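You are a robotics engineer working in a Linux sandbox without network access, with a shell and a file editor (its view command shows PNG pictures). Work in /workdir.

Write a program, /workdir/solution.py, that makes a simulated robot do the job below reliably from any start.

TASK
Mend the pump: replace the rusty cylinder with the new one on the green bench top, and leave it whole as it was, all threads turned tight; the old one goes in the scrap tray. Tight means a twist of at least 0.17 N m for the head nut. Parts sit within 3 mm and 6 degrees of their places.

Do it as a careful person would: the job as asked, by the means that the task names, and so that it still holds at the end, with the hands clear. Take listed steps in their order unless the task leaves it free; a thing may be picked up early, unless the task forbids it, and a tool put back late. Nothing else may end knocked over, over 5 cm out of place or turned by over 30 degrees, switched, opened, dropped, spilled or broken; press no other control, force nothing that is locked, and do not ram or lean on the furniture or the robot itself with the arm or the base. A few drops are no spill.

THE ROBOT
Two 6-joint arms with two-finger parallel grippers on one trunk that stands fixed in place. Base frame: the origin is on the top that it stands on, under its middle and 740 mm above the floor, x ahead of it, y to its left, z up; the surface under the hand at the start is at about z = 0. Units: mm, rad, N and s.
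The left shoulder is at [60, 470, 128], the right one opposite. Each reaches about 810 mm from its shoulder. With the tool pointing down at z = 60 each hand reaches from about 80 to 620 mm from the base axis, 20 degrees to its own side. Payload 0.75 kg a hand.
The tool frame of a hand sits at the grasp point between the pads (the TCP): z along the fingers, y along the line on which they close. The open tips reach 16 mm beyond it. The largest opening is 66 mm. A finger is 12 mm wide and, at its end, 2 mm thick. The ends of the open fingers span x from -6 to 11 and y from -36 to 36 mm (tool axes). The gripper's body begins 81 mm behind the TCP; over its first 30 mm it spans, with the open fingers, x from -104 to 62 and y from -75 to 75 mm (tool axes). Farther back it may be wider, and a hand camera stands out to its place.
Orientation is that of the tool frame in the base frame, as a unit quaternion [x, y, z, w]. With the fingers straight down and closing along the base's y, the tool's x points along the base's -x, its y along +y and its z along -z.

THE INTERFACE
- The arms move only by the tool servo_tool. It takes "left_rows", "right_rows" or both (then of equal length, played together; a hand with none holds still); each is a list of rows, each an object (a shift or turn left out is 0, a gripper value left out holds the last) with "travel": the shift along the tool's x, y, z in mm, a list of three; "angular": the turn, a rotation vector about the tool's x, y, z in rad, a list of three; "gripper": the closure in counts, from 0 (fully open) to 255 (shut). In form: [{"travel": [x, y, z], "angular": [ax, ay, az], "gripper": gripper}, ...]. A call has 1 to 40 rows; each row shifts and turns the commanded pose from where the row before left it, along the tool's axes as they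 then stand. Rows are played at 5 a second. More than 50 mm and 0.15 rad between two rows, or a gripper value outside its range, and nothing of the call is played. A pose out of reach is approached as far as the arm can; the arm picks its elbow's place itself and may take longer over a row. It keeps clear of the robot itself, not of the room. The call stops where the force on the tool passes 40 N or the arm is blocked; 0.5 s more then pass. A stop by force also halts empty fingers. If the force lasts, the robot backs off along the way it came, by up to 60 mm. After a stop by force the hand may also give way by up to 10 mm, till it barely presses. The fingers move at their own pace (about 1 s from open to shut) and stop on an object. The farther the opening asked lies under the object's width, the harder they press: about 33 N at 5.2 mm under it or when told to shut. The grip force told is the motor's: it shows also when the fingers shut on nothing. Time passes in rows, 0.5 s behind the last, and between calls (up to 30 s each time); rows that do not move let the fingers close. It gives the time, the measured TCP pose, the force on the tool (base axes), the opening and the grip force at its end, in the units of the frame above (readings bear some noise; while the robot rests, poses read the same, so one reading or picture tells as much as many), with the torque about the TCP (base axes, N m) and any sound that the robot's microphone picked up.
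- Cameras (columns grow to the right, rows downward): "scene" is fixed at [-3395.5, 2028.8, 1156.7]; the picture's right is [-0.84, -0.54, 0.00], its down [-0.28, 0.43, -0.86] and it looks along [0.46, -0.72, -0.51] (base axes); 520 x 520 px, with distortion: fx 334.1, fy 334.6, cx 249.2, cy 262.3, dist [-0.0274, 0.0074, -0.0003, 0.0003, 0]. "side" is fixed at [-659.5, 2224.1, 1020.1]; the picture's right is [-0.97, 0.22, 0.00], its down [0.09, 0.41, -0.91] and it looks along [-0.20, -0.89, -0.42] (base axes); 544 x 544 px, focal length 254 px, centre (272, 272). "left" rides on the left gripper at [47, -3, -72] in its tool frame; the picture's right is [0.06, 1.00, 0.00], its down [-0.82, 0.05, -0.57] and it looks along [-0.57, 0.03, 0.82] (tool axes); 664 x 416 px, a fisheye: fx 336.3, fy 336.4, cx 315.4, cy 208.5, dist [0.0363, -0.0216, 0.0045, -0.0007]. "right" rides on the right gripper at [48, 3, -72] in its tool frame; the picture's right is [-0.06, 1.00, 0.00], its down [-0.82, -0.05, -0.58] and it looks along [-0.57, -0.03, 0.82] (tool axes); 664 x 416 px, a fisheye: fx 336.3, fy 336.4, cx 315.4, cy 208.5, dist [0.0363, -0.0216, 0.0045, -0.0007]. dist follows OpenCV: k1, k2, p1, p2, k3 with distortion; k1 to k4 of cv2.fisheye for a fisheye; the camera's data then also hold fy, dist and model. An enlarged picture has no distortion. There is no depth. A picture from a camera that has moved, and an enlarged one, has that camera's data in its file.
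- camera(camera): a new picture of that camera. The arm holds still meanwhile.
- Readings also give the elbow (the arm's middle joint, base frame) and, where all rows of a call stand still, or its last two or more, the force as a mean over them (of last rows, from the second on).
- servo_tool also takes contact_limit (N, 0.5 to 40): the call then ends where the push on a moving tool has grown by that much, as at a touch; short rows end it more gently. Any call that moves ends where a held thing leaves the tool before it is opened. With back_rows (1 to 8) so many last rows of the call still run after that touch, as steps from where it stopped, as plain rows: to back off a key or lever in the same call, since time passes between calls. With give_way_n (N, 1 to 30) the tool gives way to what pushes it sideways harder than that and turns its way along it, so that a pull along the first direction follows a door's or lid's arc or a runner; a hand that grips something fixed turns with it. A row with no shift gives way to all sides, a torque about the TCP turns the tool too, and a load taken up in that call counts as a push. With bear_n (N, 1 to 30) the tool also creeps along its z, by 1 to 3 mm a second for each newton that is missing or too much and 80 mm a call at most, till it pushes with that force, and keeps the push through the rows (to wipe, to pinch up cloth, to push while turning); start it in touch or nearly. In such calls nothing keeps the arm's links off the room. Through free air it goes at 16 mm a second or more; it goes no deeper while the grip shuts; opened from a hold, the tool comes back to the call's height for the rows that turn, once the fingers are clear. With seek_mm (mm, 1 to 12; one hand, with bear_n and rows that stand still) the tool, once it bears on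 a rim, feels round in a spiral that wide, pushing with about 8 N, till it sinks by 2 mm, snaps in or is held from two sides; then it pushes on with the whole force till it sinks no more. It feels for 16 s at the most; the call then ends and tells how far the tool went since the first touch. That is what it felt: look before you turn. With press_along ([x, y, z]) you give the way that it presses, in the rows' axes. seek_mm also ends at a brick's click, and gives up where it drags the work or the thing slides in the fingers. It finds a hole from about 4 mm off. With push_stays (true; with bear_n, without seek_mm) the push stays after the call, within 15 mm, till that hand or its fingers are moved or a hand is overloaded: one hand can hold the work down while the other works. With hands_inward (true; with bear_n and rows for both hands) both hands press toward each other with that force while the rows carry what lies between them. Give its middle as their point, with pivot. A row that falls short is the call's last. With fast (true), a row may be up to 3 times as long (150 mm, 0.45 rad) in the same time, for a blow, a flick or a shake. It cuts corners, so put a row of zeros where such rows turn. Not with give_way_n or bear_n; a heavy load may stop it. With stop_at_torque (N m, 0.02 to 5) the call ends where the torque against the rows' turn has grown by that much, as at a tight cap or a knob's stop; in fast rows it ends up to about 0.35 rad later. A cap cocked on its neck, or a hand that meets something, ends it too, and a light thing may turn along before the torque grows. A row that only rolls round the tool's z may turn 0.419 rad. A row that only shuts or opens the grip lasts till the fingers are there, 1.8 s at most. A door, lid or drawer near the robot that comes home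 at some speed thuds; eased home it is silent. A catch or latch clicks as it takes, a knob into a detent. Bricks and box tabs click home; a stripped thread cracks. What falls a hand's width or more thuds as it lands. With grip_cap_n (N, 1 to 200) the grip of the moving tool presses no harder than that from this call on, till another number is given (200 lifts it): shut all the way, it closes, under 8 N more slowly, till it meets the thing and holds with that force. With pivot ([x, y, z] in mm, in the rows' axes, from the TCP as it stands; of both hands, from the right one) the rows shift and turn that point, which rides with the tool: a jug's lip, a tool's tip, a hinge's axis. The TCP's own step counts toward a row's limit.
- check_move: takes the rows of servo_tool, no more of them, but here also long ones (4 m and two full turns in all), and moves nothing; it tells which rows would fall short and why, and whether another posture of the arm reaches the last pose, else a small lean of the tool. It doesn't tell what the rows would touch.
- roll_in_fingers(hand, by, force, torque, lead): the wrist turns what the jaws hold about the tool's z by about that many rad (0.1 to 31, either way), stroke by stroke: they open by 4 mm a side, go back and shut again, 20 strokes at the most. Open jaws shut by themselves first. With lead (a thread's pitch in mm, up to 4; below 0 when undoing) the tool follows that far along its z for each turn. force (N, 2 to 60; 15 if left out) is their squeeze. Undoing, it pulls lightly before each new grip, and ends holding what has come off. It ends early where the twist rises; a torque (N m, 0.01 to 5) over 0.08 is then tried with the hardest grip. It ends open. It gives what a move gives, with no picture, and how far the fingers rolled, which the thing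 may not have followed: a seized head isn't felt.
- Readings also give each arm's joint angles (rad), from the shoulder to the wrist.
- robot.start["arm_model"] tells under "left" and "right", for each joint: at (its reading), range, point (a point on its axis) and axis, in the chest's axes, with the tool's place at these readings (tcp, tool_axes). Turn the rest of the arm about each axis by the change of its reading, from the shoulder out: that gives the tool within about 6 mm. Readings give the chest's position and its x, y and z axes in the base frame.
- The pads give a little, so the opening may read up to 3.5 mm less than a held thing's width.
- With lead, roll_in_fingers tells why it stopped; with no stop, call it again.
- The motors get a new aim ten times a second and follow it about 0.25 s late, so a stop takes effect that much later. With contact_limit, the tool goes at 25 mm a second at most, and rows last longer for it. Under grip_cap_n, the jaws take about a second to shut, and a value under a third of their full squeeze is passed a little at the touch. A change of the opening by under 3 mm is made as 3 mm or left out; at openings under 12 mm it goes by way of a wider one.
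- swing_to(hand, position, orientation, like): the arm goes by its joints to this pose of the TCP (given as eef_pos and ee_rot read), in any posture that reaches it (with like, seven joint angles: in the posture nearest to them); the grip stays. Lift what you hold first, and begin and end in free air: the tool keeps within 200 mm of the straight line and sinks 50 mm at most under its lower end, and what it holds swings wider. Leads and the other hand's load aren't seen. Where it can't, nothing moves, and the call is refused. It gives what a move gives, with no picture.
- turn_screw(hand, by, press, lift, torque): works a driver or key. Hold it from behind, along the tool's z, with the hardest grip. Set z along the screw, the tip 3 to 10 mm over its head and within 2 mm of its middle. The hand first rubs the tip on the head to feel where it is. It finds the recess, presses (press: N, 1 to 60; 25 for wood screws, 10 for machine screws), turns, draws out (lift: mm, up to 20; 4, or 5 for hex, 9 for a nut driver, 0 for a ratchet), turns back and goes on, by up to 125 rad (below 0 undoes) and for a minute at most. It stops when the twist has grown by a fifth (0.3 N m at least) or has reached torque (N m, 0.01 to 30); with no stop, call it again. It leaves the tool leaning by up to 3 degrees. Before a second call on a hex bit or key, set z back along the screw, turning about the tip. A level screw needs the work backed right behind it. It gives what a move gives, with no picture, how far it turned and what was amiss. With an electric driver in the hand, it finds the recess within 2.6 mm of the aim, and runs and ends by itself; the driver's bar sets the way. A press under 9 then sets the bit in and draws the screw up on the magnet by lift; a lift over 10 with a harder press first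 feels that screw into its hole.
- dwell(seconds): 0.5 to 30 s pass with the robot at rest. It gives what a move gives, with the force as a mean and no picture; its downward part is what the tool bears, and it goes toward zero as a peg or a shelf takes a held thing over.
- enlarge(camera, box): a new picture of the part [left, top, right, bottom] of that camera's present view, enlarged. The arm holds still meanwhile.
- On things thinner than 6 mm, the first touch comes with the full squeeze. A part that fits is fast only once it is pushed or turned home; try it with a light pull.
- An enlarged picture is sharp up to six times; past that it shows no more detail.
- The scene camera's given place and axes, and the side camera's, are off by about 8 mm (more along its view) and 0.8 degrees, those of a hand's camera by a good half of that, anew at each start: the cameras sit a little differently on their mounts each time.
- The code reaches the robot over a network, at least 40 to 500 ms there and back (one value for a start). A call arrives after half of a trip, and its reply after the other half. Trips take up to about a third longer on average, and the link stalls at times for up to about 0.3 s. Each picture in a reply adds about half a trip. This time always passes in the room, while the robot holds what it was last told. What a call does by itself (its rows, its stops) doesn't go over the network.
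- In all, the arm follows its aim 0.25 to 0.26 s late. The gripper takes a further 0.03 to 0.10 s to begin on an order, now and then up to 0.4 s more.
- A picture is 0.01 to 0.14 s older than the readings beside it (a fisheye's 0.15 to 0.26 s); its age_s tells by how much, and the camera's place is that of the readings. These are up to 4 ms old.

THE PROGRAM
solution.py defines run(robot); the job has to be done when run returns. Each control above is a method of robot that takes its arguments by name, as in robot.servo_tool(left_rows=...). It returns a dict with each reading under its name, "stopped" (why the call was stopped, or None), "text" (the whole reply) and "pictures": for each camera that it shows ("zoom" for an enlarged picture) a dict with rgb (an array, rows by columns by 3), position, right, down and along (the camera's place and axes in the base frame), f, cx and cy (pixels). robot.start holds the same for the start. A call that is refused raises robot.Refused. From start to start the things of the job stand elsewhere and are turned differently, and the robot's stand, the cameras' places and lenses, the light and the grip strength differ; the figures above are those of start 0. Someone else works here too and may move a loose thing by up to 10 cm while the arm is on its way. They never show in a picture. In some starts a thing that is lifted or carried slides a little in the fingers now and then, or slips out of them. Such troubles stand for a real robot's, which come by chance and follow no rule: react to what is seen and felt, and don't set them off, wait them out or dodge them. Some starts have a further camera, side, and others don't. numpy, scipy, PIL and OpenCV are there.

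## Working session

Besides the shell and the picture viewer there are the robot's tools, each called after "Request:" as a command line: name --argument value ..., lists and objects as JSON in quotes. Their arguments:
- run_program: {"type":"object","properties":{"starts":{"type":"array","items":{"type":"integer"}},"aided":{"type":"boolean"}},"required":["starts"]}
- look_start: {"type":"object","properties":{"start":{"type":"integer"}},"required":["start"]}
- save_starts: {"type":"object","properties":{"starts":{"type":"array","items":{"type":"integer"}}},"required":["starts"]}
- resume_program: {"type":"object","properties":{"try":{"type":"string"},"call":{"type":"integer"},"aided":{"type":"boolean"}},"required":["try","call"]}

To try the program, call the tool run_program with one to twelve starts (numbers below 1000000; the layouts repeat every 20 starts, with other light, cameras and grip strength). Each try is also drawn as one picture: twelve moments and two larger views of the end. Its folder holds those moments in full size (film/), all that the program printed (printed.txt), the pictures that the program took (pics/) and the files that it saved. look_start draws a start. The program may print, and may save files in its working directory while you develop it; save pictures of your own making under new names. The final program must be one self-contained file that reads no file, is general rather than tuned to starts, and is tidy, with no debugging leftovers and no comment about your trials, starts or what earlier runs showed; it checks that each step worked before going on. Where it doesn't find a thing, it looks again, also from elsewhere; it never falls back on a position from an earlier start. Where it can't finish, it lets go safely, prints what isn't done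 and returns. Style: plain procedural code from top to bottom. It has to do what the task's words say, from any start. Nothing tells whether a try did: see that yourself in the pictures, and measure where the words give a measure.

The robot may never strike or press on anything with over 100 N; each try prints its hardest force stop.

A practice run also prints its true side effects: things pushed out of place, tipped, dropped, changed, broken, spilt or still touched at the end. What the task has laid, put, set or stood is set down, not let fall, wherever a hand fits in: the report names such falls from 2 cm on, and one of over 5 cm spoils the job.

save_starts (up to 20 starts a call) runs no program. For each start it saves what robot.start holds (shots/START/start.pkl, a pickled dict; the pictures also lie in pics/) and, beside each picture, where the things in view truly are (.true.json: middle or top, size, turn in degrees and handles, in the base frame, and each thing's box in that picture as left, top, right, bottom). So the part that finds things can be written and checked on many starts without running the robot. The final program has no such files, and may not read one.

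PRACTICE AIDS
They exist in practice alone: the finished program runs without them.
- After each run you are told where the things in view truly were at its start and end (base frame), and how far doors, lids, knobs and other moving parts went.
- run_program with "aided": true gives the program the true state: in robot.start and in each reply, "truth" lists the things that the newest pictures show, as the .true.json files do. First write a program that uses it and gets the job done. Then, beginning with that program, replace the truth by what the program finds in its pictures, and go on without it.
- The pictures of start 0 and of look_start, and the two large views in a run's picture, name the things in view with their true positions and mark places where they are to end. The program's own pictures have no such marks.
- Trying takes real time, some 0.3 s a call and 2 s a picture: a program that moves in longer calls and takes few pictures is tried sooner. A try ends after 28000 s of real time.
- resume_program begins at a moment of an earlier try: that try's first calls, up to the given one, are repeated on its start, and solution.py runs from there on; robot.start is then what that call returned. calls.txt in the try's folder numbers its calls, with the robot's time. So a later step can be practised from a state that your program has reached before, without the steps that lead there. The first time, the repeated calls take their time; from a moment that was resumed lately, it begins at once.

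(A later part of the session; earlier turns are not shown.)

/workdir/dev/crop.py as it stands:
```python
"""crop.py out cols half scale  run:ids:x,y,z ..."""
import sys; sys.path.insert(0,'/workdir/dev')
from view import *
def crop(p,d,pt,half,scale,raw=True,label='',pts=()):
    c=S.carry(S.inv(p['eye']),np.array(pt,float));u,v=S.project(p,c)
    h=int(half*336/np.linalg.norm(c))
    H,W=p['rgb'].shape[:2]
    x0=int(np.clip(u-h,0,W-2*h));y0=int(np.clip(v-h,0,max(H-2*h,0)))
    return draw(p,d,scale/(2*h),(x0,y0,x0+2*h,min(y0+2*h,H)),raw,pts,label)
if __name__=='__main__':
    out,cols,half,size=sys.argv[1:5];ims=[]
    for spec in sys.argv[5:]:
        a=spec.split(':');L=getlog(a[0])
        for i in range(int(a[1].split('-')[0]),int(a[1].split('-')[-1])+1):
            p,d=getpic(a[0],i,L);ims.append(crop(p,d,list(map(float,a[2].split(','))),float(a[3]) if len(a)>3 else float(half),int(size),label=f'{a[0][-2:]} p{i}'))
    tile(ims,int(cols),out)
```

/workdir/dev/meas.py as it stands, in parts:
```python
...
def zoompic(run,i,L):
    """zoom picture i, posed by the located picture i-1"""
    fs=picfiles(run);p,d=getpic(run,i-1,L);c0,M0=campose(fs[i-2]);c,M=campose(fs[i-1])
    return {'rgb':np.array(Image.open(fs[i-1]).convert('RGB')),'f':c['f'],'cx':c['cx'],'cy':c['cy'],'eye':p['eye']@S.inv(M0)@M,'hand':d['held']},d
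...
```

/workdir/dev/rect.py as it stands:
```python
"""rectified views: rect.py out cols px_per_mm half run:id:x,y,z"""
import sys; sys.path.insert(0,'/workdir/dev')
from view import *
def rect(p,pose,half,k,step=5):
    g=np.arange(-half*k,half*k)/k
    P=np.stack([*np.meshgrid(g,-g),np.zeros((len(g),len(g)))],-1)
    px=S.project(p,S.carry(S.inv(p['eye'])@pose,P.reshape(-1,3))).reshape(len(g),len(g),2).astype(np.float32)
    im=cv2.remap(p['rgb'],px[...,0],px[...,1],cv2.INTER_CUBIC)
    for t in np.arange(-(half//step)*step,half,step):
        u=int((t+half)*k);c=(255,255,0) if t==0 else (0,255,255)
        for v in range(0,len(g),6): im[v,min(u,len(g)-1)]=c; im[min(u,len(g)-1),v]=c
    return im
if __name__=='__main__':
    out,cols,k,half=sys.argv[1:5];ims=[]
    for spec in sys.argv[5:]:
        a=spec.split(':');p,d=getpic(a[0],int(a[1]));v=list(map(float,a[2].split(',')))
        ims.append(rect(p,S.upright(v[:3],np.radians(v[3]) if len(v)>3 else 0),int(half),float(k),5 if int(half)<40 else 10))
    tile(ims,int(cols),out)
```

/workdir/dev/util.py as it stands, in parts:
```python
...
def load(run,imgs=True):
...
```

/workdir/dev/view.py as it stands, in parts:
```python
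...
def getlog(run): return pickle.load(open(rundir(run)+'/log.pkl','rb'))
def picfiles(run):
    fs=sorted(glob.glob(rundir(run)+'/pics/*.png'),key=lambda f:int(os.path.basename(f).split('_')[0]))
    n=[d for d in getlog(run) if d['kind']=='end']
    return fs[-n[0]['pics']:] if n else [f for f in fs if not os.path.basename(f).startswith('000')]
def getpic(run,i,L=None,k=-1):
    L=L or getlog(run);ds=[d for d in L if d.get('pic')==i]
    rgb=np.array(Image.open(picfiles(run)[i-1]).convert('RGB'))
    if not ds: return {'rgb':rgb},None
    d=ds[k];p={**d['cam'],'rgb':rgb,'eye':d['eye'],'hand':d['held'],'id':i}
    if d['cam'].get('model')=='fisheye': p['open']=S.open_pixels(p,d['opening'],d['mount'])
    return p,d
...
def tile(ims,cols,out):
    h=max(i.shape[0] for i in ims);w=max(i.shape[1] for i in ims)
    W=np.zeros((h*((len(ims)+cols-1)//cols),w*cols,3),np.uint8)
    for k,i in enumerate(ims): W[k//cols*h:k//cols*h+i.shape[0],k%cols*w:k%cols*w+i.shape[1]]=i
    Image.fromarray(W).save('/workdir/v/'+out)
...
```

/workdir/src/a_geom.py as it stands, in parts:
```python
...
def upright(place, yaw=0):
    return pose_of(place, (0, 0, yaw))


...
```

Request:
run_program --starts '[62,63,64,65,66,67]' --aided true

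```text
start 62: the program ran to its end; ended at 673 s after 311 calls; force stops 0; side effects: pump rusty was dropped, not set down; picture: runs/023_start62/film.png
truly, at the start (base frame, mm): cylinder middle [114.0, -326.0, 25.0], turned -97.0 degrees; valve plate middle [175.0, 25.0, 154.0], turned -90.0 degrees; head gasket middle [175.0, 25.0, 160.0], turned -90.0 degrees; head cover middle [175.0, 25.0, 176.0], turned -90.0 degrees; cylinder middle [175.0, -165.0, 125.0], turned -90.0 degrees; valve plate middle [175.0, -165.0, 154.0], turned -90.0 degrees; head gasket middle [175.0, -165.0, 160.0], turned -90.0 degrees; head cover middle [175.0, -165.0, 175.0], turned -90.0 degrees; copper pipe middle [175.0, -70.0, 203.0], turned -90.0 degrees; head nut middle [136.0, -165.0, 194.0], turned -90.0 degrees; head nut middle [214.0, -165.0, 194.0], turned -90.0 degrees; rusty cylinder middle [175.0, 25.0, 125.0], turned -90.0 degrees; pump scrap top [139.0, 223.0, 4.0], turned -111.0 degrees; leaflet middle [369.0, -326.0, 133.0], turned -96.0 degrees; chip shield middle [200.0, 640.0, 29.0], turned 0.0 degrees; collet block middle [200.0, 690.0, 9.0], turned -90.0 degrees
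truly, at the end (base frame, mm): cylinder middle [114.0, -326.0, 25.0], turned -97.0 degrees; valve plate middle [304.0, 39.0, 16.0], turned -15.0 degrees; outlet valve middle [486.0, 205.0, 9.0], turned 7.0 degrees; head gasket middle [246.0, 204.0, 2.0], turned 150.0 degrees; head cover middle [130.0, 330.0, 28.0], turned 114.0 degrees; cylinder middle [175.0, -165.0, 125.0], turned -90.0 degrees; valve plate middle [175.0, -165.0, 154.0], turned -90.0 degrees; head gasket middle [175.0, -165.0, 160.0], turned -90.0 degrees; head cover middle [175.0, -165.0, 175.0], turned -90.0 degrees; copper pipe middle [174.0, -164.0, 189.0], turned -180.0 degrees; head nut middle [332.0, 30.0, 10.0], turned 172.0 degrees; head nut middle [354.0, 103.0, 11.0], turned 110.0 degrees; head nut middle [136.0, -165.0, 194.0], turned -90.0 degrees; head nut middle [214.0, -165.0, 194.0], turned -90.0 degrees; rusty cylinder middle [394.0, 182.0, 28.0], turned -117.0 degrees; pump scrap top [139.0, 223.0, 4.0], turned -111.0 degrees

start 63: the program ran to its end; ended at 55 s after 30 calls; force stops 0; side effects: none; picture: runs/023_start63/film.png
truly, at the start (base frame, mm): cylinder middle [187.0, -297.0, 25.0], turned -50.0 degrees; valve plate middle [125.0, 75.0, 154.0], turned -90.0 degrees; head gasket middle [125.0, 75.0, 160.0], turned -90.0 degrees; head cover middle [125.0, 75.0, 176.0], turned -90.0 degrees; cylinder middle [125.0, -115.0, 125.0], turned -90.0 degrees; valve plate middle [125.0, -115.0, 154.0], turned -90.0 degrees; head gasket middle [125.0, -115.0, 160.0], turned -90.0 degrees; head cover middle [125.0, -115.0, 175.0], turned -90.0 degrees; copper pipe middle [125.0, -20.0, 203.0], turned -90.0 degrees; head nut middle [86.0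, 75.0, 194.0], turned -90.0 degrees; head nut middle [164.0, 75.0, 194.0], turned -90.0 degrees; head nut middle [86.0, -115.0, 194.0], turned -90.0 degrees; head nut middle [164.0, -115.0, 194.0], turned -90.0 degrees; rusty cylinder middle [125.0, 75.0, 125.0], turned -90.0 degrees; pump scrap top [46.0, 237.0, 4.0], turned -54.0 degrees; leaflet middle [343.0, -218.0, 133.0], turned -91.0 degrees
truly, at the end (base frame, mm): cylinder middle [187.0, -297.0, 25.0], turned -50.0 degrees; valve plate middle [125.0, 75.0, 154.0], turned -90.0 degrees; head gasket middle [125.0, 75.0, 160.0], turned -90.0 degrees; head cover middle [125.0, 75.0, 176.0], turned -90.0 degrees; cylinder middle [125.0, -115.0, 125.0], turned -90.0 degrees; valve plate middle [125.0, -115.0, 154.0], turned -90.0 degrees; head gasket middle [125.0, -115.0, 160.0], turned -90.0 degrees; head cover middle [125.0, -115.0, 175.0], turned -90.0 degrees; copper pipe middle [125.0, -20.0, 203.0], turned -90.0 degrees; head nut middle [86.0, 75.0, 194.0], turned -90.0 degrees; head nut middle [164.0, 75.0, 194.0], turned -90.0 degrees; head nut middle [86.0, -115.0, 194.0], turned -90.0 degrees; head nut middle [164.0, -115.0, 194.0], turned -90.0 degrees; rusty cylinder middle [125.0, 75.0, 125.0], turned -90.0 degrees; pump scrap top [46.0, 237.0, 4.0], turned -54.0 degrees; leaflet middle [343.0, -218.0, 133.0], turned -91.0 degrees
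EXC Trouble('the tray is not found')

start 64: the program ran to its end; ended at 773 s after 325 calls; force stops 0; side effects: pump rusty was dropped, not set down; picture: runs/023_start64/film.png
truly, at the start (base frame, mm): cylinder middle [164.0, -298.0, 25.0], turned 40.0 degrees; valve plate middle [125.0, 75.0, 154.0], turned -90.0 degrees; head gasket middle [125.0, 75.0, 160.0], turned -90.0 degrees; head cover middle [125.0, 75.0, 176.0], turned -90.0 degrees; cylinder middle [125.0, -115.0, 125.0], turned -90.0 degrees; valve plate middle [125.0, -115.0, 154.0], turned -90.0 degrees; head gasket middle [125.0, -115.0, 160.0], turned -90.0 degrees; head cover middle [125.0, -115.0, 175.0], turned -90.0 degrees; copper pipe middle [125.0, -20.0, 203.0], turned -90.0 degrees; head nut middle [86.0, 75.0, 194.0], turned -90.0 degrees; head nut middle [164.0, 75.0, 194.0], turned -90.0 degrees; head nut middle [86.0, -115.0, 194.0], turned -90.0 degrees; head nut middle [164.0, -115.0, 194.0], turned -90.0 degrees; rusty cylinder middle [125.0, 75.0, 125.0], turned -90.0 degrees; pump scrap top [111.0, 282.0, 4.0], turned -121.0 degrees; leaflet middle [322.0, -326.0, 133.0], turned -91.0 degrees
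truly, at the end (base frame, mm): cylinder middle [196.0, -319.0, 28.0], turned -154.0 degrees; valve plate middle [205.0, 154.0, 12.0], turned -169.0 degrees; outlet valve middle [344.0, -78.0, 9.0], turned -55.0 degrees; head gasket middle [286.0, 269.0, 2.0], turned 167.0 degrees; head cover middle [287.0, 274.0, 18.0], turned 167.0 degrees; cylinder middle [125.0, -115.0, 125.0], turned -90.0 degrees; valve plate middle [125.0, -115.0, 154.0], turned -90.0 degrees; head gasket middle [125.0, -115.0, 160.0], turned -90.0 degrees; head cover middle [125.0, -115.0, 175.0], turned -90.0 degrees; copper pipe middle [125.0, -116.0, 189.0], turned -180.0 degrees; head nut middle [284.0, 80.0, 10.0], turned -179.0 degrees; head nut middle [302.0, 20.0, 10.0], turned 154.0 degrees; head nut middle [86.0, -115.0, 194.0], turned -90.0 degrees; rusty cylinder middle [186.0, 205.0, 32.0], turned 176.0 degrees; pump scrap top [110.0, 283.0, 4.0], turned -121.0 degrees; scrap tray middle [110.0, 283.0, 13.0], turned -121.0 degrees

start 65: the program ran to its end; ended at 294 s after 122 calls; force stops 0; side effects: none; picture: runs/023_start65/film.png
truly, at the start (base frame, mm): cylinder middle [91.0, -277.0, 25.0], turned 2.0 degrees; valve plate middle [125.0, 125.0, 154.0], turned -90.0 degrees; head gasket middle [125.0, 125.0, 160.0], turned -90.0 degrees; head cover middle [125.0, 125.0, 176.0], turned -90.0 degrees; cylinder middle [125.0, -65.0, 125.0], turned -90.0 degrees; valve plate middle [125.0, -65.0, 154.0], turned -90.0 degrees; head gasket middle [125.0, -65.0, 160.0], turned -90.0 degrees; head cover middle [125.0, -65.0, 175.0], turned -90.0 degrees; copper pipe middle [125.0, 30.0, 203.0], turned -90.0 degrees; head nut middle [164.0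, 125.0, 194.0], turned -90.0 degrees; head nut middle [164.0, -65.0, 194.0], turned -90.0 degrees; rusty cylinder middle [125.0, 125.0, 125.0], turned -90.0 degrees; pump scrap top [273.0, 291.0, 4.0], turned -56.0 degrees; scrap tray middle [273.0, 291.0, 13.0], turned -56.0 degrees; leaflet middle [316.0, -221.0, 133.0], turned -86.0 degrees
truly, at the end (base frame, mm): cylinder middle [91.0, -277.0, 25.0], turned 2.0 degrees; valve plate middle [125.0, 125.0, 154.0], turned -90.0 degrees; head gasket middle [125.0, 125.0, 160.0], turned -90.0 degrees; head cover middle [125.0, 125.0, 176.0], turned -90.0 degrees; cylinder middle [125.0, -65.0, 125.0], turned -90.0 degrees; valve plate middle [125.0, -65.0, 154.0], turned -90.0 degrees; head gasket middle [125.0, -65.0, 160.0], turned -90.0 degrees; head cover middle [125.0, -65.0, 175.0], turned -90.0 degrees; copper pipe middle [125.0, -66.0, 189.0], turned -180.0 degrees; head nut middle [284.0, 115.0, 10.0], turned -179.0 degrees; head nut middle [211.0, 97.0, 11.0], turned 65.0 degrees; head nut middle [86.0, -65.0, 194.0], turned -90.0 degrees; head nut middle [164.0, -65.0, 194.0], turned -90.0 degrees; rusty cylinder middle [125.0, 125.0, 125.0], turned -90.0 degrees; pump scrap top [273.0, 291.0, 4.0], turned -56.0 degrees; leaflet middle [316.0, -221.0, 133.0], turned -86.0 degrees
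EXC Setback('the nut slipped out of the fingers')

start 66: the program ran to its end; ended at 727 s after 350 calls; force stops 0; side effects: pump rusty was dropped, not set down; pump plate0 was dropped, not set down; pump cylinder0 was dropped, not set down; pump head0 was dropped, not set down; picture: runs/023_start66/film.png
truly, at the start (base frame, mm): cylinder middle [211.0, -227.0, 25.0], turned 131.0 degrees; head cover middle [175.0, 125.0, 176.0], turned -90.0 degrees; cylinder middle [175.0, -65.0, 125.0], turned -90.0 degrees; valve plate middle [175.0, -65.0, 154.0], turned -90.0 degrees; head gasket middle [175.0, -65.0, 160.0], turned -90.0 degrees; head cover middle [175.0, -65.0, 175.0], turned -90.0 degrees; copper pipe middle [175.0, 30.0, 203.0], turned -90.0 degrees; head nut middle [136.0, 125.0, 194.0], turned -90.0 degrees; head nut middle [214.0, 125.0, 194.0], turned -90.0 degrees; head nut middle [136.0, -65.0, 194.0], turned -90.0 degrees; head nut middle [214.0, -65.0, 194.0], turned -90.0 degrees; pump scrap top [355.0, 140.0, 4.0], turned 113.0 degrees; leaflet middle [370.0, -303.0, 133.0], turned -92.0 degrees; scrap tray middle [355.0, 140.0, 13.0], turned 113.0 degrees
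truly, at the end (base frame, mm): cylinder middle [200.0, -247.0, 25.0], turned -50.0 degrees; valve plate middle [207.0, 265.0, 4.0], turned -122.0 degrees; head gasket middle [292.0, 211.0, 21.0], turned -159.0 degrees; head cover middle [168.0, 325.0, 15.0], turned 2.0 degrees; cylinder middle [175.0, -65.0, 125.0], turned -90.0 degrees; valve plate middle [175.0, -65.0, 154.0], turned -90.0 degrees; head gasket middle [175.0, -65.0, 160.0], turned -90.0 degrees; head cover middle [175.0, -65.0, 175.0], turned -90.0 degrees; copper pipe middle [173.0, -65.0, 189.0], turned 180.0 degrees; head nut middle [242.0, 377.0, 10.0], turned 111.0 degrees; head nut middle [320.0, 279.0, 10.0], turned 123.0 degrees; head nut middle [136.0, -65.0, 194.0], turned -90.0 degrees; head nut middle [214.0, -65.0, 194.0], turned -90.0 degrees; rusty cylinder middle [198.0, 456.0, 25.0], turned -89.0 degrees; pump scrap top [355.0, 140.0, 4.0], turned 113.0 degrees; chip shield middle [200.0, 740.0, 29.0], turned 0.0 degrees

start 67: the program ran to its end; ended at 637 s after 321 calls; force stops 0; side effects: pump rusty was dropped, not set down; picture: runs/023_start67/film.png
truly, at the start (base frame, mm): cylinder middle [120.0, -334.0, 25.0], turned -121.0 degrees; valve plate middle [125.0, 75.0, 154.0], turned -90.0 degrees; head gasket middle [125.0, 75.0, 160.0], turned -90.0 degrees; head cover middle [125.0, 75.0, 176.0], turned -90.0 degrees; cylinder middle [125.0, -115.0, 125.0], turned -90.0 degrees; valve plate middle [125.0, -115.0, 154.0], turned -90.0 degrees; head gasket middle [125.0, -115.0, 160.0], turned -90.0 degrees; head cover middle [125.0, -115.0, 175.0], turned -90.0 degrees; copper pipe middle [125.0, -20.0, 203.0], turned -90.0 degrees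; head nut middle [86.0, 75.0, 194.0], turned -90.0 degrees; head nut middle [164.0, 75.0, 194.0], turned -90.0 degrees; head nut middle [164.0, -115.0, 194.0], turned -90.0 degrees; rusty cylinder middle [125.0, 75.0, 125.0], turned -90.0 degrees; pump scrap top [178.0, 286.0, 4.0], turned -94.0 degrees; leaflet middle [324.0, -361.0, 133.0], turned -91.0 degrees; scrap tray middle [178.0, 286.0, 13.0], turned -94.0 degrees
truly, at the end (base frame, mm): cylinder middle [120.0, -334.0, 25.0], turned -121.0 degrees; valve plate middle [264.0, 141.0, 4.0], turned -150.0 degrees; outlet valve middle [210.0, 18.0, 7.0], turned 59.0 degrees; head gasket middle [271.0, 303.0, 19.0], turned -136.0 degrees; head cover middle [303.0, 314.0, 23.0], turned -147.0 degrees; cylinder middle [125.0, -115.0, 125.0], turned -90.0 degrees; valve plate middle [125.0, -115.0, 154.0], turned -90.0 degrees; head gasket middle [125.0, -115.0, 160.0], turned -90.0 degrees; head cover middle [125.0, -115.0, 175.0], turned -90.0 degrees; copper pipe middle [128.0, -116.0, 189.0], turned -179.0 degrees; head nut middle [86.0, -115.0, 194.0], turned -90.0 degrees; head nut middle [164.0, -115.0, 194.0], turned -90.0 degrees; rusty cylinder middle [260.0, 203.0, 30.0], turned -65.0 degrees; pump scrap top [178.0, 286.0, 4.0], turned -94.0 degrees; scrap tray middle [178.0, 286.0, 13.0], turned -94.0 degrees; leaflet middle [324.0, -361.0, 133.0], turned -91.0 degrees
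```

```bash
cd /workdir && for r in runs/023*; do echo == $r; grep "SETBACK\|FELL\|GROUPS\|tray\|! servo" $r/dev.txt | cut -c1-250 | grep -v "^    \|^  File" ; done
```

```text
== runs/023_start62
[30 p14] tray [-36. 293.] [126.  99.] 70
[30 p14]    spot right 0.90 75 tray [ 1.   1.2 -6. ] [-0.2  0.  -1. ] at [-34.5 294.1  -6. ]
[166 p41] SETBACK cannot face
[180 p44]   ! servo_tool DEV DROP: the held thing left the tool ['heard: thud']
[180 p44] SETBACK the plate slipped out of the fingers
[197 p49] FELL valve plate [129 109  16] -15/26; outlet valve [311 275   9] 7/90
[217 p57] GROUPS {'far': [45, 46, 47, 48, 49], 'near0': [50, 51, 52], 'zoom0': 53, 'near1': [54, 55, 56], 'zoom1': 57}
[232 p60]   ! servo_tool DEV DROP: the held thing left the tool []
[232 p60] SETBACK the gasket slipped out of the fingers
[249 p65] FELL head gasket [ 71 274   2] 150/0; head cover [-45 400  28] 114/90
[270 p72] GROUPS {'far': [61, 62, 63, 64, 65], 'near0': [66, 67, 68], 'near1': [69, 70, 71], 'zoom1': 72}
[283 p75]   ! servo_tool DEV DROP: the held thing left the tool ['heard: thud']
[283 p75] SETBACK the cylinder slipped out of the fingers
[300 p80] FELL cylinder [ -61 -256   25] -97/0; rusty cylinder [219 252  28] -117/90
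[311 p84] GROUPS {'far': [76, 77, 78, 79, 80], 'near0': [81, 82, 83], 'zoom0': 84}
== runs/023_start63
[1 p0]   ! servo_tool  ['head pan, tilt: [0.082, 1.171]']
[2 p0]   ! servo_tool  ['head pan, tilt: [0.082, 1.171]']
[3 p0]   ! servo_tool  ['head pan, tilt: [0.082, 1.171]']
[5 p1]   ! servo_tool  ['head pan, tilt: [0.082, 1.171]']
[7 p2]   ! servo_tool  ['head pan, tilt: [0.082, 1.171]']
[9 p3]   ! servo_tool  ['head pan, tilt: [0.082, 1.171]']
[11 p4]   ! servo_tool  ['head pan, tilt: [0.082, 1.171]']
[13 p5]   ! servo_tool  ['head pan, tilt: [0.082, 1.171]']
[15 p6]   ! servo_tool  ['head pan, tilt: [0.082, 1.171]']
[17 p7]   ! servo_tool  ['head pan, tilt: [0.082, 1.171]']
[19 p8]   ! servo_tool  ['head pan, tilt: [0.082, 1.171]']
[21 p9]   ! servo_tool  ['head pan, tilt: [0.082, 1.171]']
[23 p10]   ! servo_tool  ['head pan, tilt: [0.082, 1.171]']
[25 p11]   ! servo_tool  ['head pan, tilt: [0.082, 1.171]']
[27 p12]   ! servo_tool  ['head pan, tilt: [0.082, 1.171]']
[29 p13]   ! servo_tool  ['head pan, tilt: [0.082, 1.171]']
<run_path>.Trouble: the tray is not found
== runs/023_start64
[30 p14] tray [-14. 303.] [128. 100.] 60
[30 p14]    spot right 0.99 87 tray [-0.4 -2.5  2.2] [ 0.1  0.  -1.1] at [-14.1 300.4   2.2]
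[190 p44]   ! servo_tool DEV DROP: the held thing left the tool ['heard: thud']
[190 p44] SETBACK the cylinder slipped out of the fingers
[201 p47] FELL cylinder [  71 -299   28] -154/90; rusty cylinder [  0  95 125] -90/0
[201 p47] GROUPS {'far': [45, 46, 47], 'near0': []}
[217 p50]   ! servo_tool DEV DROP: the held thing left the tool ['heard: thud']
[217 p50] SETBACK the plate slipped out of the fingers
[234 p55] FELL valve plate [ 79 175   9] -168/11; outlet valve [219 -58   9] -55/90
[245 p59] GROUPS {'far': [51, 52, 53, 54, 55], 'near0': [56, 57, 58], 'zoom0': 59, 'near1': []}
[259 p62]   ! servo_tool DEV DROP: the held thing left the tool ['heard: thud']
[259 p62] SETBACK the gasket slipped out of the fingers
[276 p67] FELL head gasket [161 289   2] 167/0; head cover [162 294  18] 167/0
[285 p70] GROUPS {'far': [63, 64, 65, 66, 67], 'near0': [68, 69, 70]}
[298 p73]   ! servo_tool DEV DROP: the held thing left the tool ['heard: thud']
[298 p73] SETBACK the cylinder slipped out of the fingers
[315 p78] FELL cylinder [  71 -299   28] -154/90; rusty cylinder [ 61 225  32] 176/16
[325 p82] GROUPS {'far': [74, 75, 76, 77, 78], 'near0': [79, 80, 81], 'zoom0': 82}
== runs/023_start65
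[30 p14] tray [148. 260.] [108. 121.] 34
[30 p14]    spot right 0.97 85 tray [-1.6  0.7  1.4] [ 0.1 -0.1  0.5] at [146.8 260.5   1.4]
[122 p29]   ! servo_tool stopped in row 6 (left hand): the held thing left the tool; the commanded pose is now the measured one ['heard: thud']
== runs/023_start66
[30 p14] tray [181. 110.] [106. 127.] 23
[30 p14]    spot right 0.96 72 tray [-1.4  0.1  0.4] [-0. -0.  0.] at [179.7 109.9   0.4]
[191 p44]   ! servo_tool DEV DROP: the held thing left the tool ['heard: thud']
[191 p44] SETBACK the cylinder slipped out of the fingers
[199 p46] FELL cylinder [  25 -277   25] -50/0; rusty cylinder [  0  95 125] -90/0
[209 p50] GROUPS {'far': [45, 46], 'near0': [47, 48, 49], 'zoom0': 50}
[225 p53]   ! servo_tool DEV DROP: the held thing left the tool ['heard: thud']
[225 p53] SETBACK the plate slipped out of the fingers
[242 p58] FELL valve plate [ 32 235   4] -122/0; outlet valve [ 33 235  11] -131/0
[252 p62] GROUPS {'far': [54, 55, 56, 57, 58], 'near0': [59, 60, 61], 'zoom0': 62}
[269 p65]   ! servo_tool DEV DROP: the held thing left the tool ['heard: thud']
[269 p65] SETBACK the gasket slipped out of the fingers
[286 p70] FELL head gasket [117 181  21] -159/12; head cover [ -7 295  15] 2/173
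[307 p77] GROUPS {'far': [66, 67, 68, 69, 70], 'near0': [71, 72, 73], 'near1': [74, 75, 76], 'zoom1': 77}
[321 p80]   ! servo_tool DEV DROP: the held thing left the tool ['heard: thud']
[321 p80] SETBACK the cylinder slipped out of the fingers
[339 p85] FELL cylinder [  25 -277   25] -50/0; rusty cylinder [ 23 426  25] -89/180
[350 p89] GROUPS {'far': [81, 82, 83, 84, 85], 'near0': [86, 87, 88], 'zoom0': 89}
== runs/023_start67
[30 p14] tray [ 52. 305.] [120. 105.] 90
[30 p14]    spot right 0.94 83 tray [-0.7  0.1  2. ] [ 0.  -0.1 -3.7] at [ 51.8 305.1   2. ]
[170 p41] SETBACK cannot face
[187 p44]   ! servo_tool DEV DROP: the held thing left the tool ['heard: thud']
[187 p44] SETBACK the plate slipped out of the fingers
[204 p49] FELL valve plate [139 162   4] -150/0; outlet valve [85 38  7] 59/180
[224 p57] GROUPS {'far': [45, 46, 47, 48, 49], 'near0': [50, 51, 52], 'zoom0': 53, 'near1': [54, 55, 56], 'zoom1': 57}
[241 p60]   ! servo_tool DEV DROP: the held thing left the tool ['heard: thud']
[241 p60] SETBACK the gasket slipped out of the fingers
[259 p65] FELL head gasket [146 323  19] -136/27; head cover [178 334  23] -147/21
[278 p72] GROUPS {'far': [61, 62, 63, 64, 65], 'near0': [66, 67, 68], 'near1': [69, 70, 71], 'zoom1': 72}
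[294 p75]   ! servo_tool DEV DROP: the held thing left the tool ['heard: thud']
[294 p75] SETBACK the cylinder slipped out of the fingers
[311 p80] FELL cylinder [  -5 -314   25] -121/0; rusty cylinder [135 223  30] -65/10
[321 p84] GROUPS {'far': [76, 77, 78, 79, 80], 'near0': [81, 82, 83], 'zoom0': 84}
```

```bash
cd /workdir && ls runs/023_start63/pics | head -8; grep -l "head pan" runs/*/dev.txt runs/*/printed.txt; grep -v "head pan" runs/023_start63/dev.txt | head; python3 - <<'EOF'
import pickle,glob
for st in range(20):
    s=pickle.load(open(f'/workdir/shots/{st}/start.pkl','rb'))
    print(st,list(s['pictures']),[k for k in s if 'head' in k],end='; ')
EOF
python3 dev/view.py 023_start63 a.png 4 0.75 raw 1-14
```

```text
000_left.json
000_left.png
000_right.json
000_right.png
000_scene.json
000_scene.png
000_side.json
000_side.png
runs/023_start63/dev.txt
[4 p1]    find pump left 0.77 549
[18 p8]    find pump right 0.83 552
[30 p14] origin [125 -20   0] [136.01 -18.12]
[30 p14] Traceback (most recent call last):
  File "solution.py", line 1697, in run
    main(Spy(robot))
    ~~~~^^^^^^^^^^^^
  File "solution.py", line 1554, in main
    arms = near, far = start_job(robot)
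                       ~~~~~~~~~^^^^^^^
0 ['scene', 'right', 'left', 'side'] []; 1 ['scene', 'right', 'left', 'side'] []; 2 ['scene', 'right', 'left', 'side'] []; 3 ['scene', 'right', 'left', 'side'] []; 4 ['scene', 'right', 'left', 'side'] []; 5 ['scene', 'right', 'left', 'side'] []; 6 ['scene', 'right', 'left', 'side'] []; 7 ['scene', 'right', 'left', 'side'] []; 8 ['scene', 'right', 'left', 'side'] []; 9 ['scene', 'right', 'left', 'side'] []; 10 ['scene', 'right', 'left', 'side'] []; 11 ['scene', 'right', 'left', 'side'] []; 12 ['scene', 'right', 'left', 'side'] ['head pan, tilt']; 13 ['scene', 'right', 'left', 'side'] []; 14 ['scene', 'right', 'left', 'side'] []; 15 ['scene', 'right', 'left', 'side'] []; 16 ['scene', 'right', 'left', 'side'] []; 17 ['scene', 'right', 'left', 'side'] []; 18 ['scene', 'right', 'left', 'side'] []; 19 ['scene', 'right', 'left', 'side'] []; 
```

View /workdir/v/a.png

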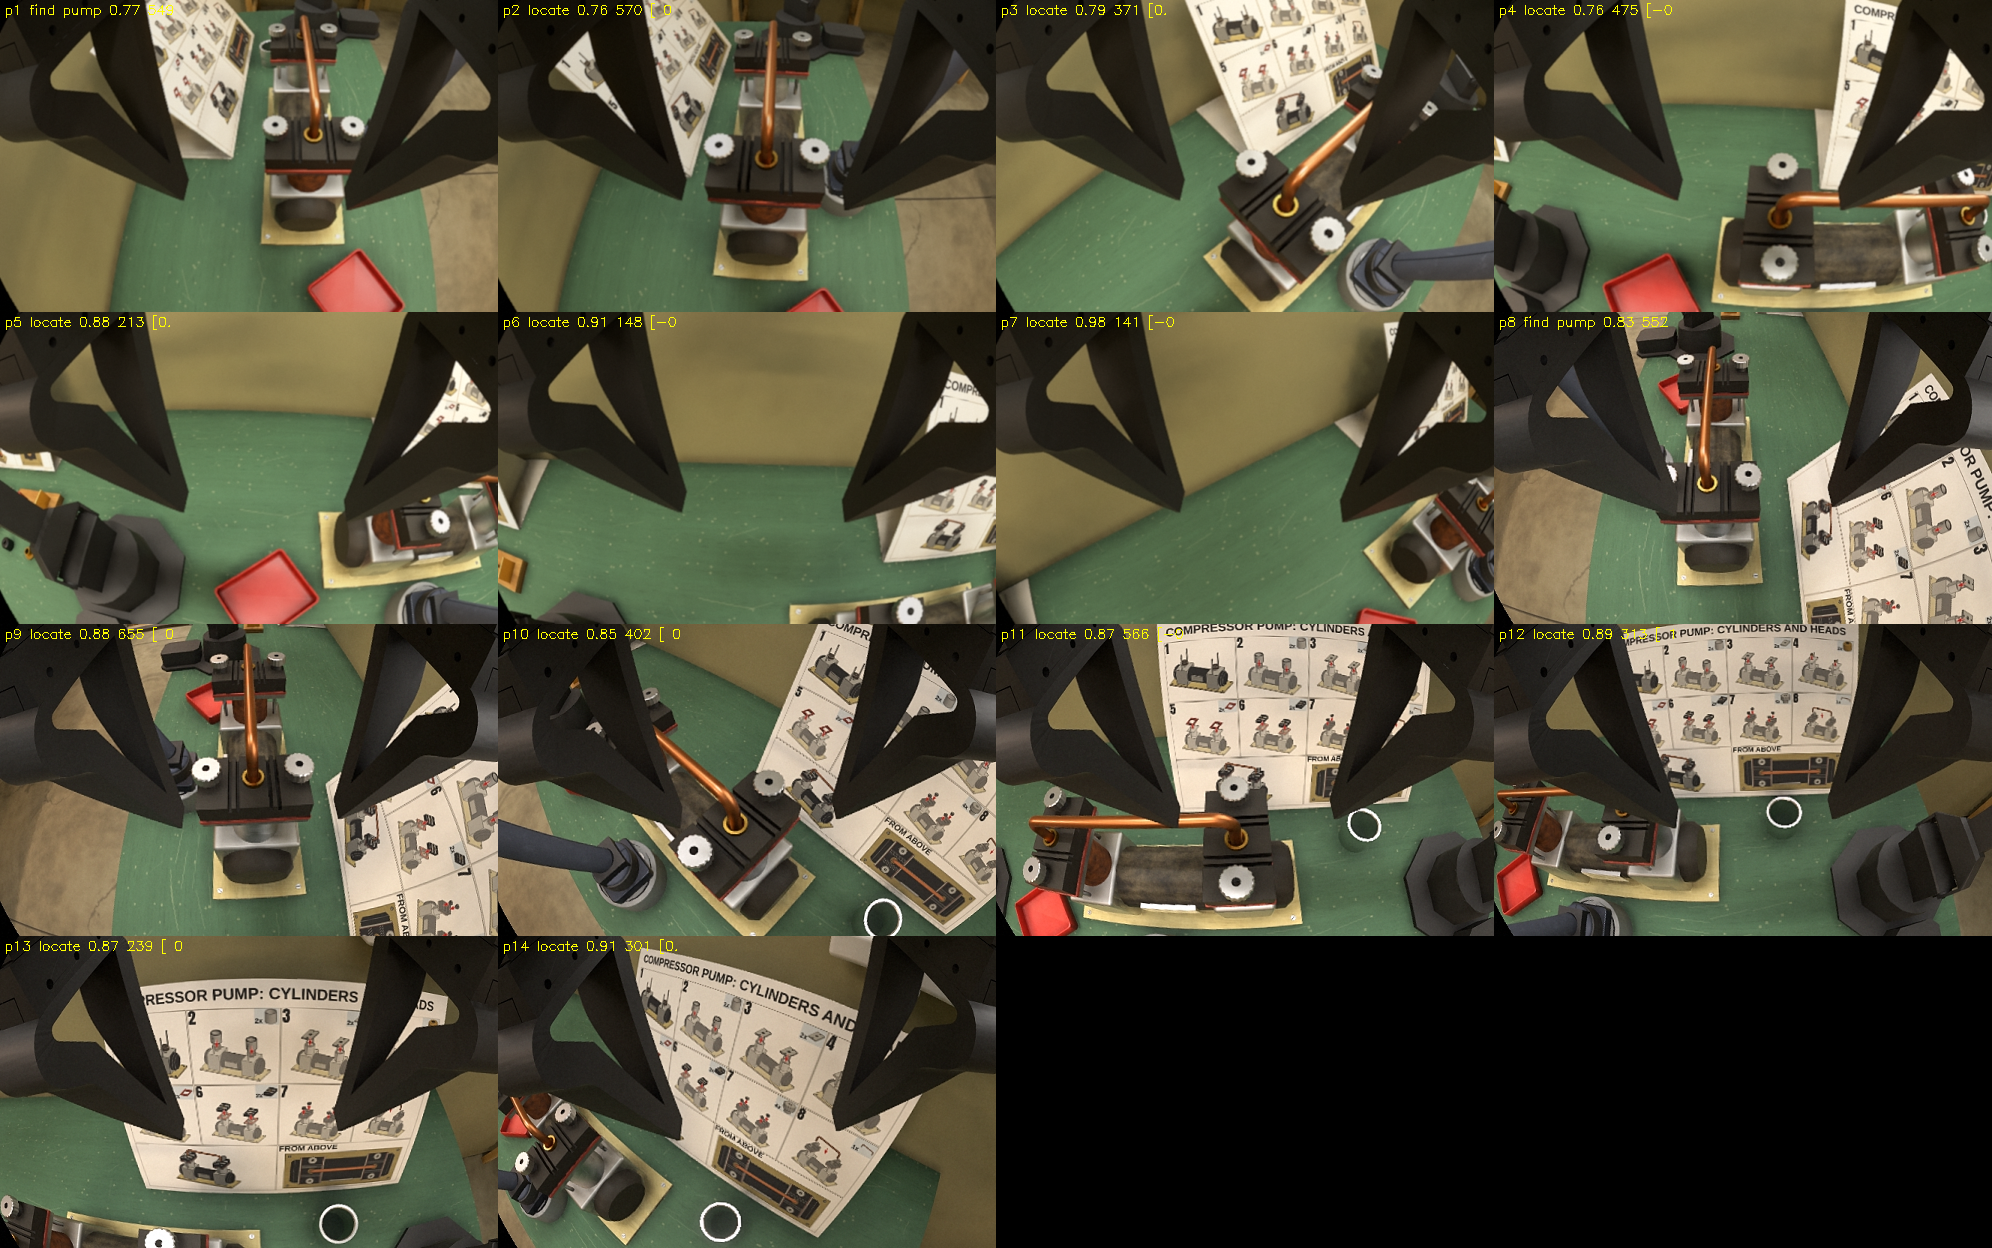

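```bash
cd /workdir && python3 - <<'EOF'
import sys; sys.path.insert(0,'/workdir/dev')
from crop import *
ims=[]
for r,i in (('62',53),('62',57),('67',57),('66',62),('62',72),('66',77),('62',84),('66',89),('66',50)):
    im=Image.open(picfiles('023_start'+r)[i-1]).convert('RGB').resize((480,480));im=np.ascontiguousarray(np.array(im)[::-1,::-1]);cv2.putText(im,f'{r} p{i}',(4,14),0,.5,(255,255,0));ims.append(im)
for i in (45,46,47):
    p,d=getpic('023_start64',i);ims.append(crop(p,d,(71,-299,28),70,480,label=f'64 p{i}'))
tile(ims,4,'a.png')
EOF
```

```text
(no output)
```

View /workdir/v/a.png

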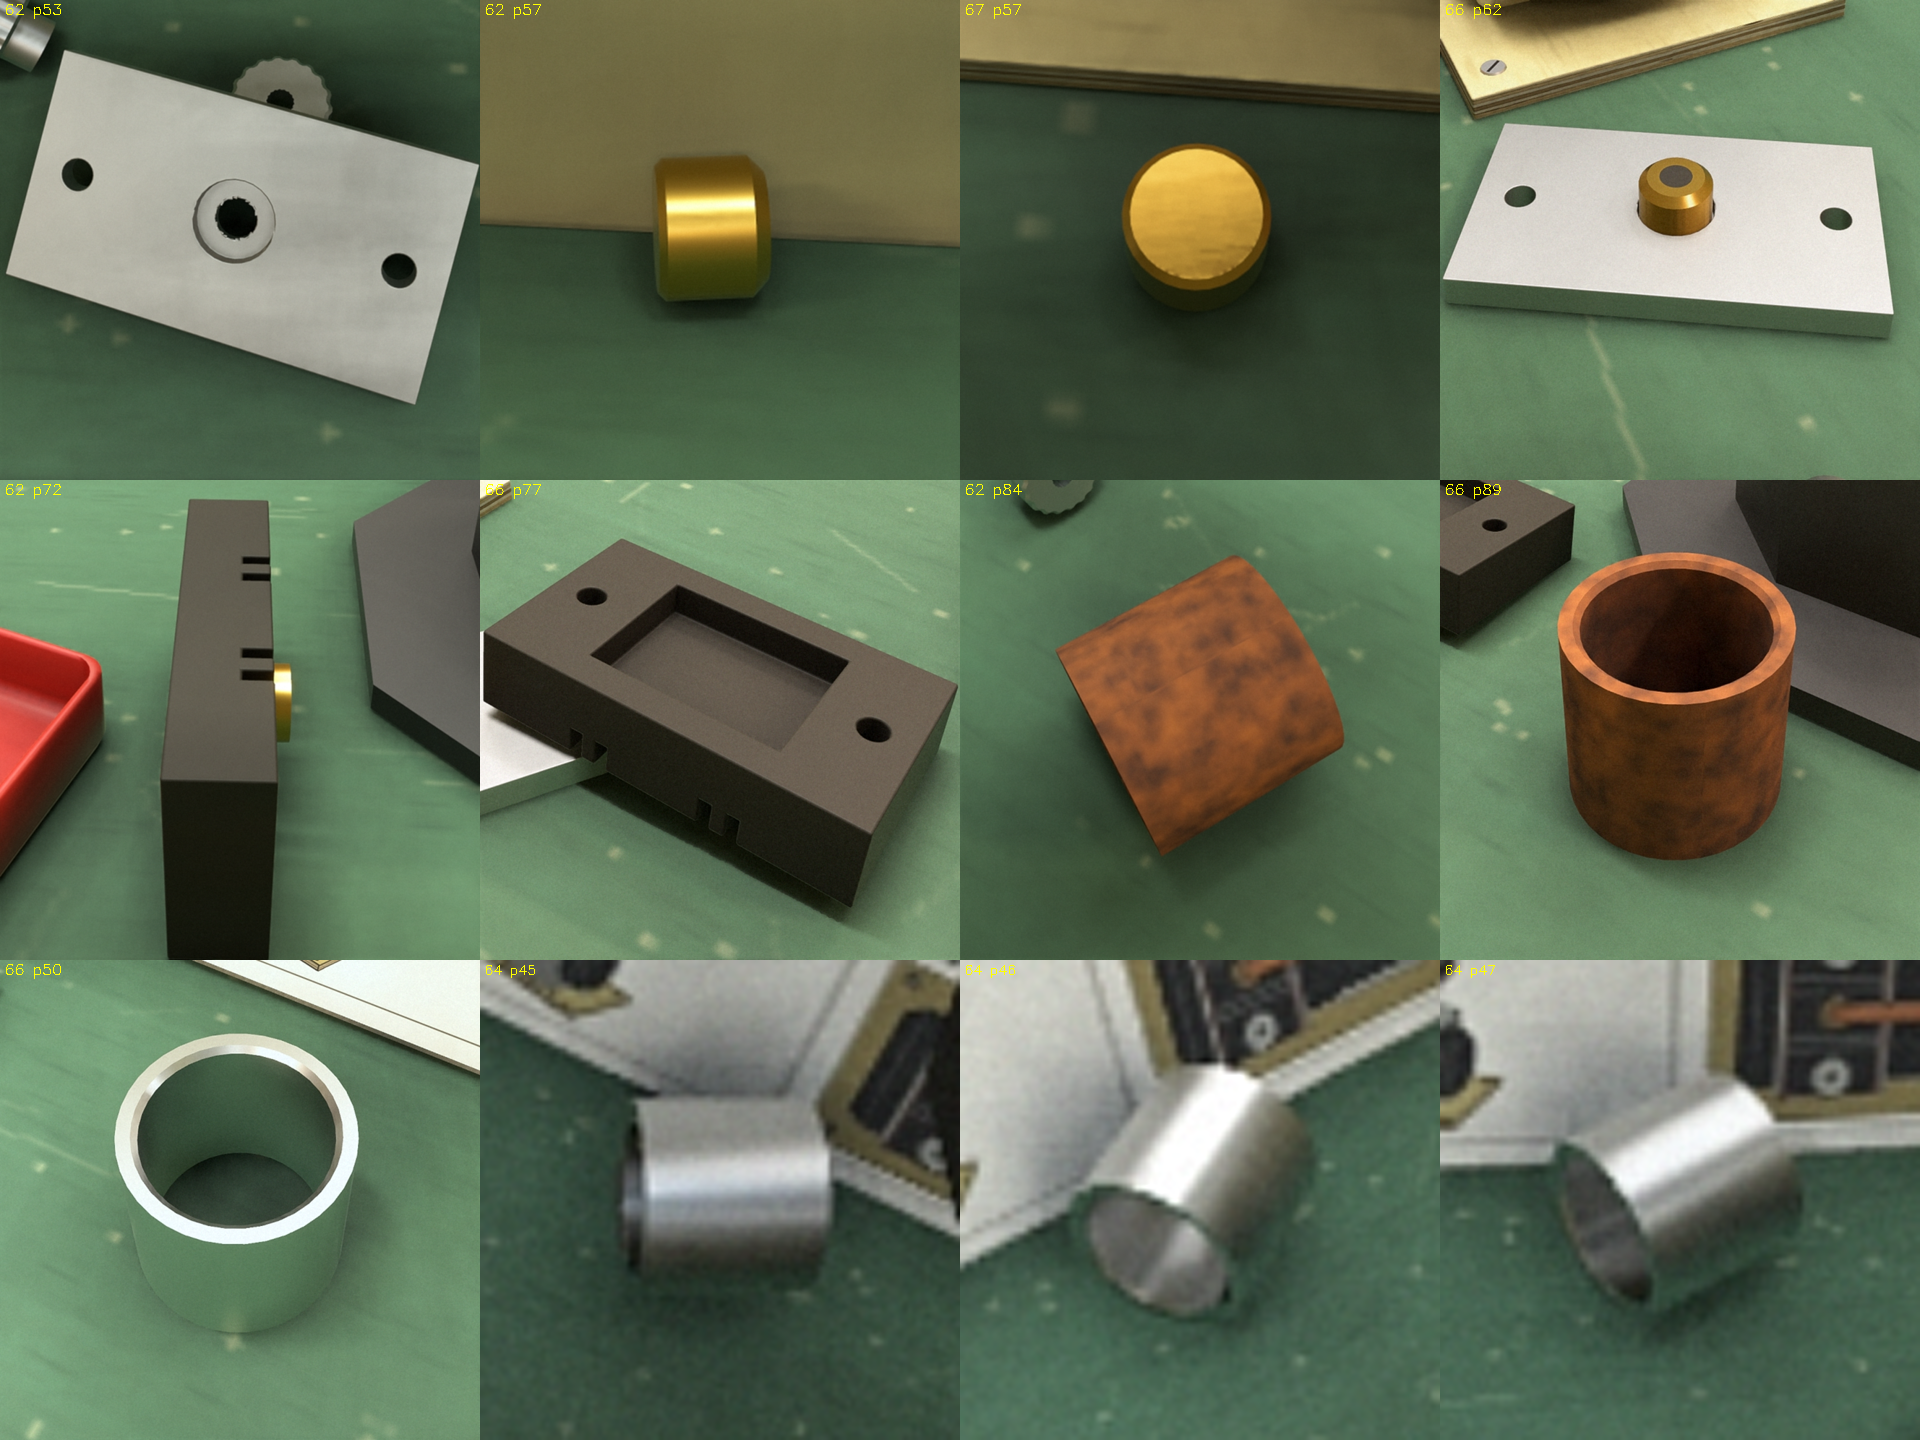

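```bash
cd /workdir && python3 - <<'EOF'
import sys; sys.path.insert(0,'/workdir/dev')
from rect import *
from meas import zoompic
import glob
for d in sorted(glob.glob('/workdir/runs/023*')):
    for e in getlog(d):
        if e['kind']=='drop':
            for x in e['truth']:
                if x['name'] in('outlet valve',): print(x)
ims=[]
def z(run,i):
    L=getlog(run);return zoompic(run,i,L)[0]
ims.append(rect(z('023_start67',57),S.upright((85,38,14)),15,16,5))
ims.append(rect(z('023_start66',62),S.upright((32.5,235,18)),15,16,5))
ims.append(rect(z('023_start67',53),S.upright((139,162,8),np.radians(-150+90)),15,16,5))
ims.append(rect(z('023_start67',53),S.upright((139,162,5),np.radians(-150+90)),15,16,5))
p,_=getpic('023_start62',66);ims.append(rect(p,S.upright((71,274,4),np.radians(150+90)),60,4,10))
p,_=getpic('023_start62',67);ims.append(rect(p,S.upright((71,274,4),np.radians(150+90)),60,4,10))
p,_=getpic('023_start66',74);ims.append(rect(p,S.upright((-7,295,28),np.radians(2+90)),60,4,10))
p,_=getpic('023_start66',75);ims.append(rect(p,S.upright((-7,295,28),np.radians(2+90)),60,4,10))
tile(ims,4,'a.png')
EOF
```

```text
{'name': 'outlet valve', 'centre': array([311., 275.,   9.]), 'size': [18.0, 18.0, 14.0], 'yaw': 7.0, 'tilt': 90, 'foot_top_z': [-4.0, 22.0]}
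{'name': 'outlet valve', 'centre': array([219., -58.,   9.]), 'size': [18.0, 18.0, 14.0], 'yaw': -55.0, 'tilt': 90, 'foot_top_z': [-4.0, 22.0]}
{'name': 'outlet valve', 'centre': array([ 33., 235.,  11.]), 'size': [18.0, 18.0, 14.0], 'yaw': -131.0, 'tilt': 0, 'foot_top_z': [4.0, 18.0]}
{'name': 'outlet valve', 'centre': array([85., 38.,  7.]), 'size': [18.0, 18.0, 14.0], 'yaw': 59.0, 'tilt': 180, 'foot_top_z': [0.0, 14.0]}
```

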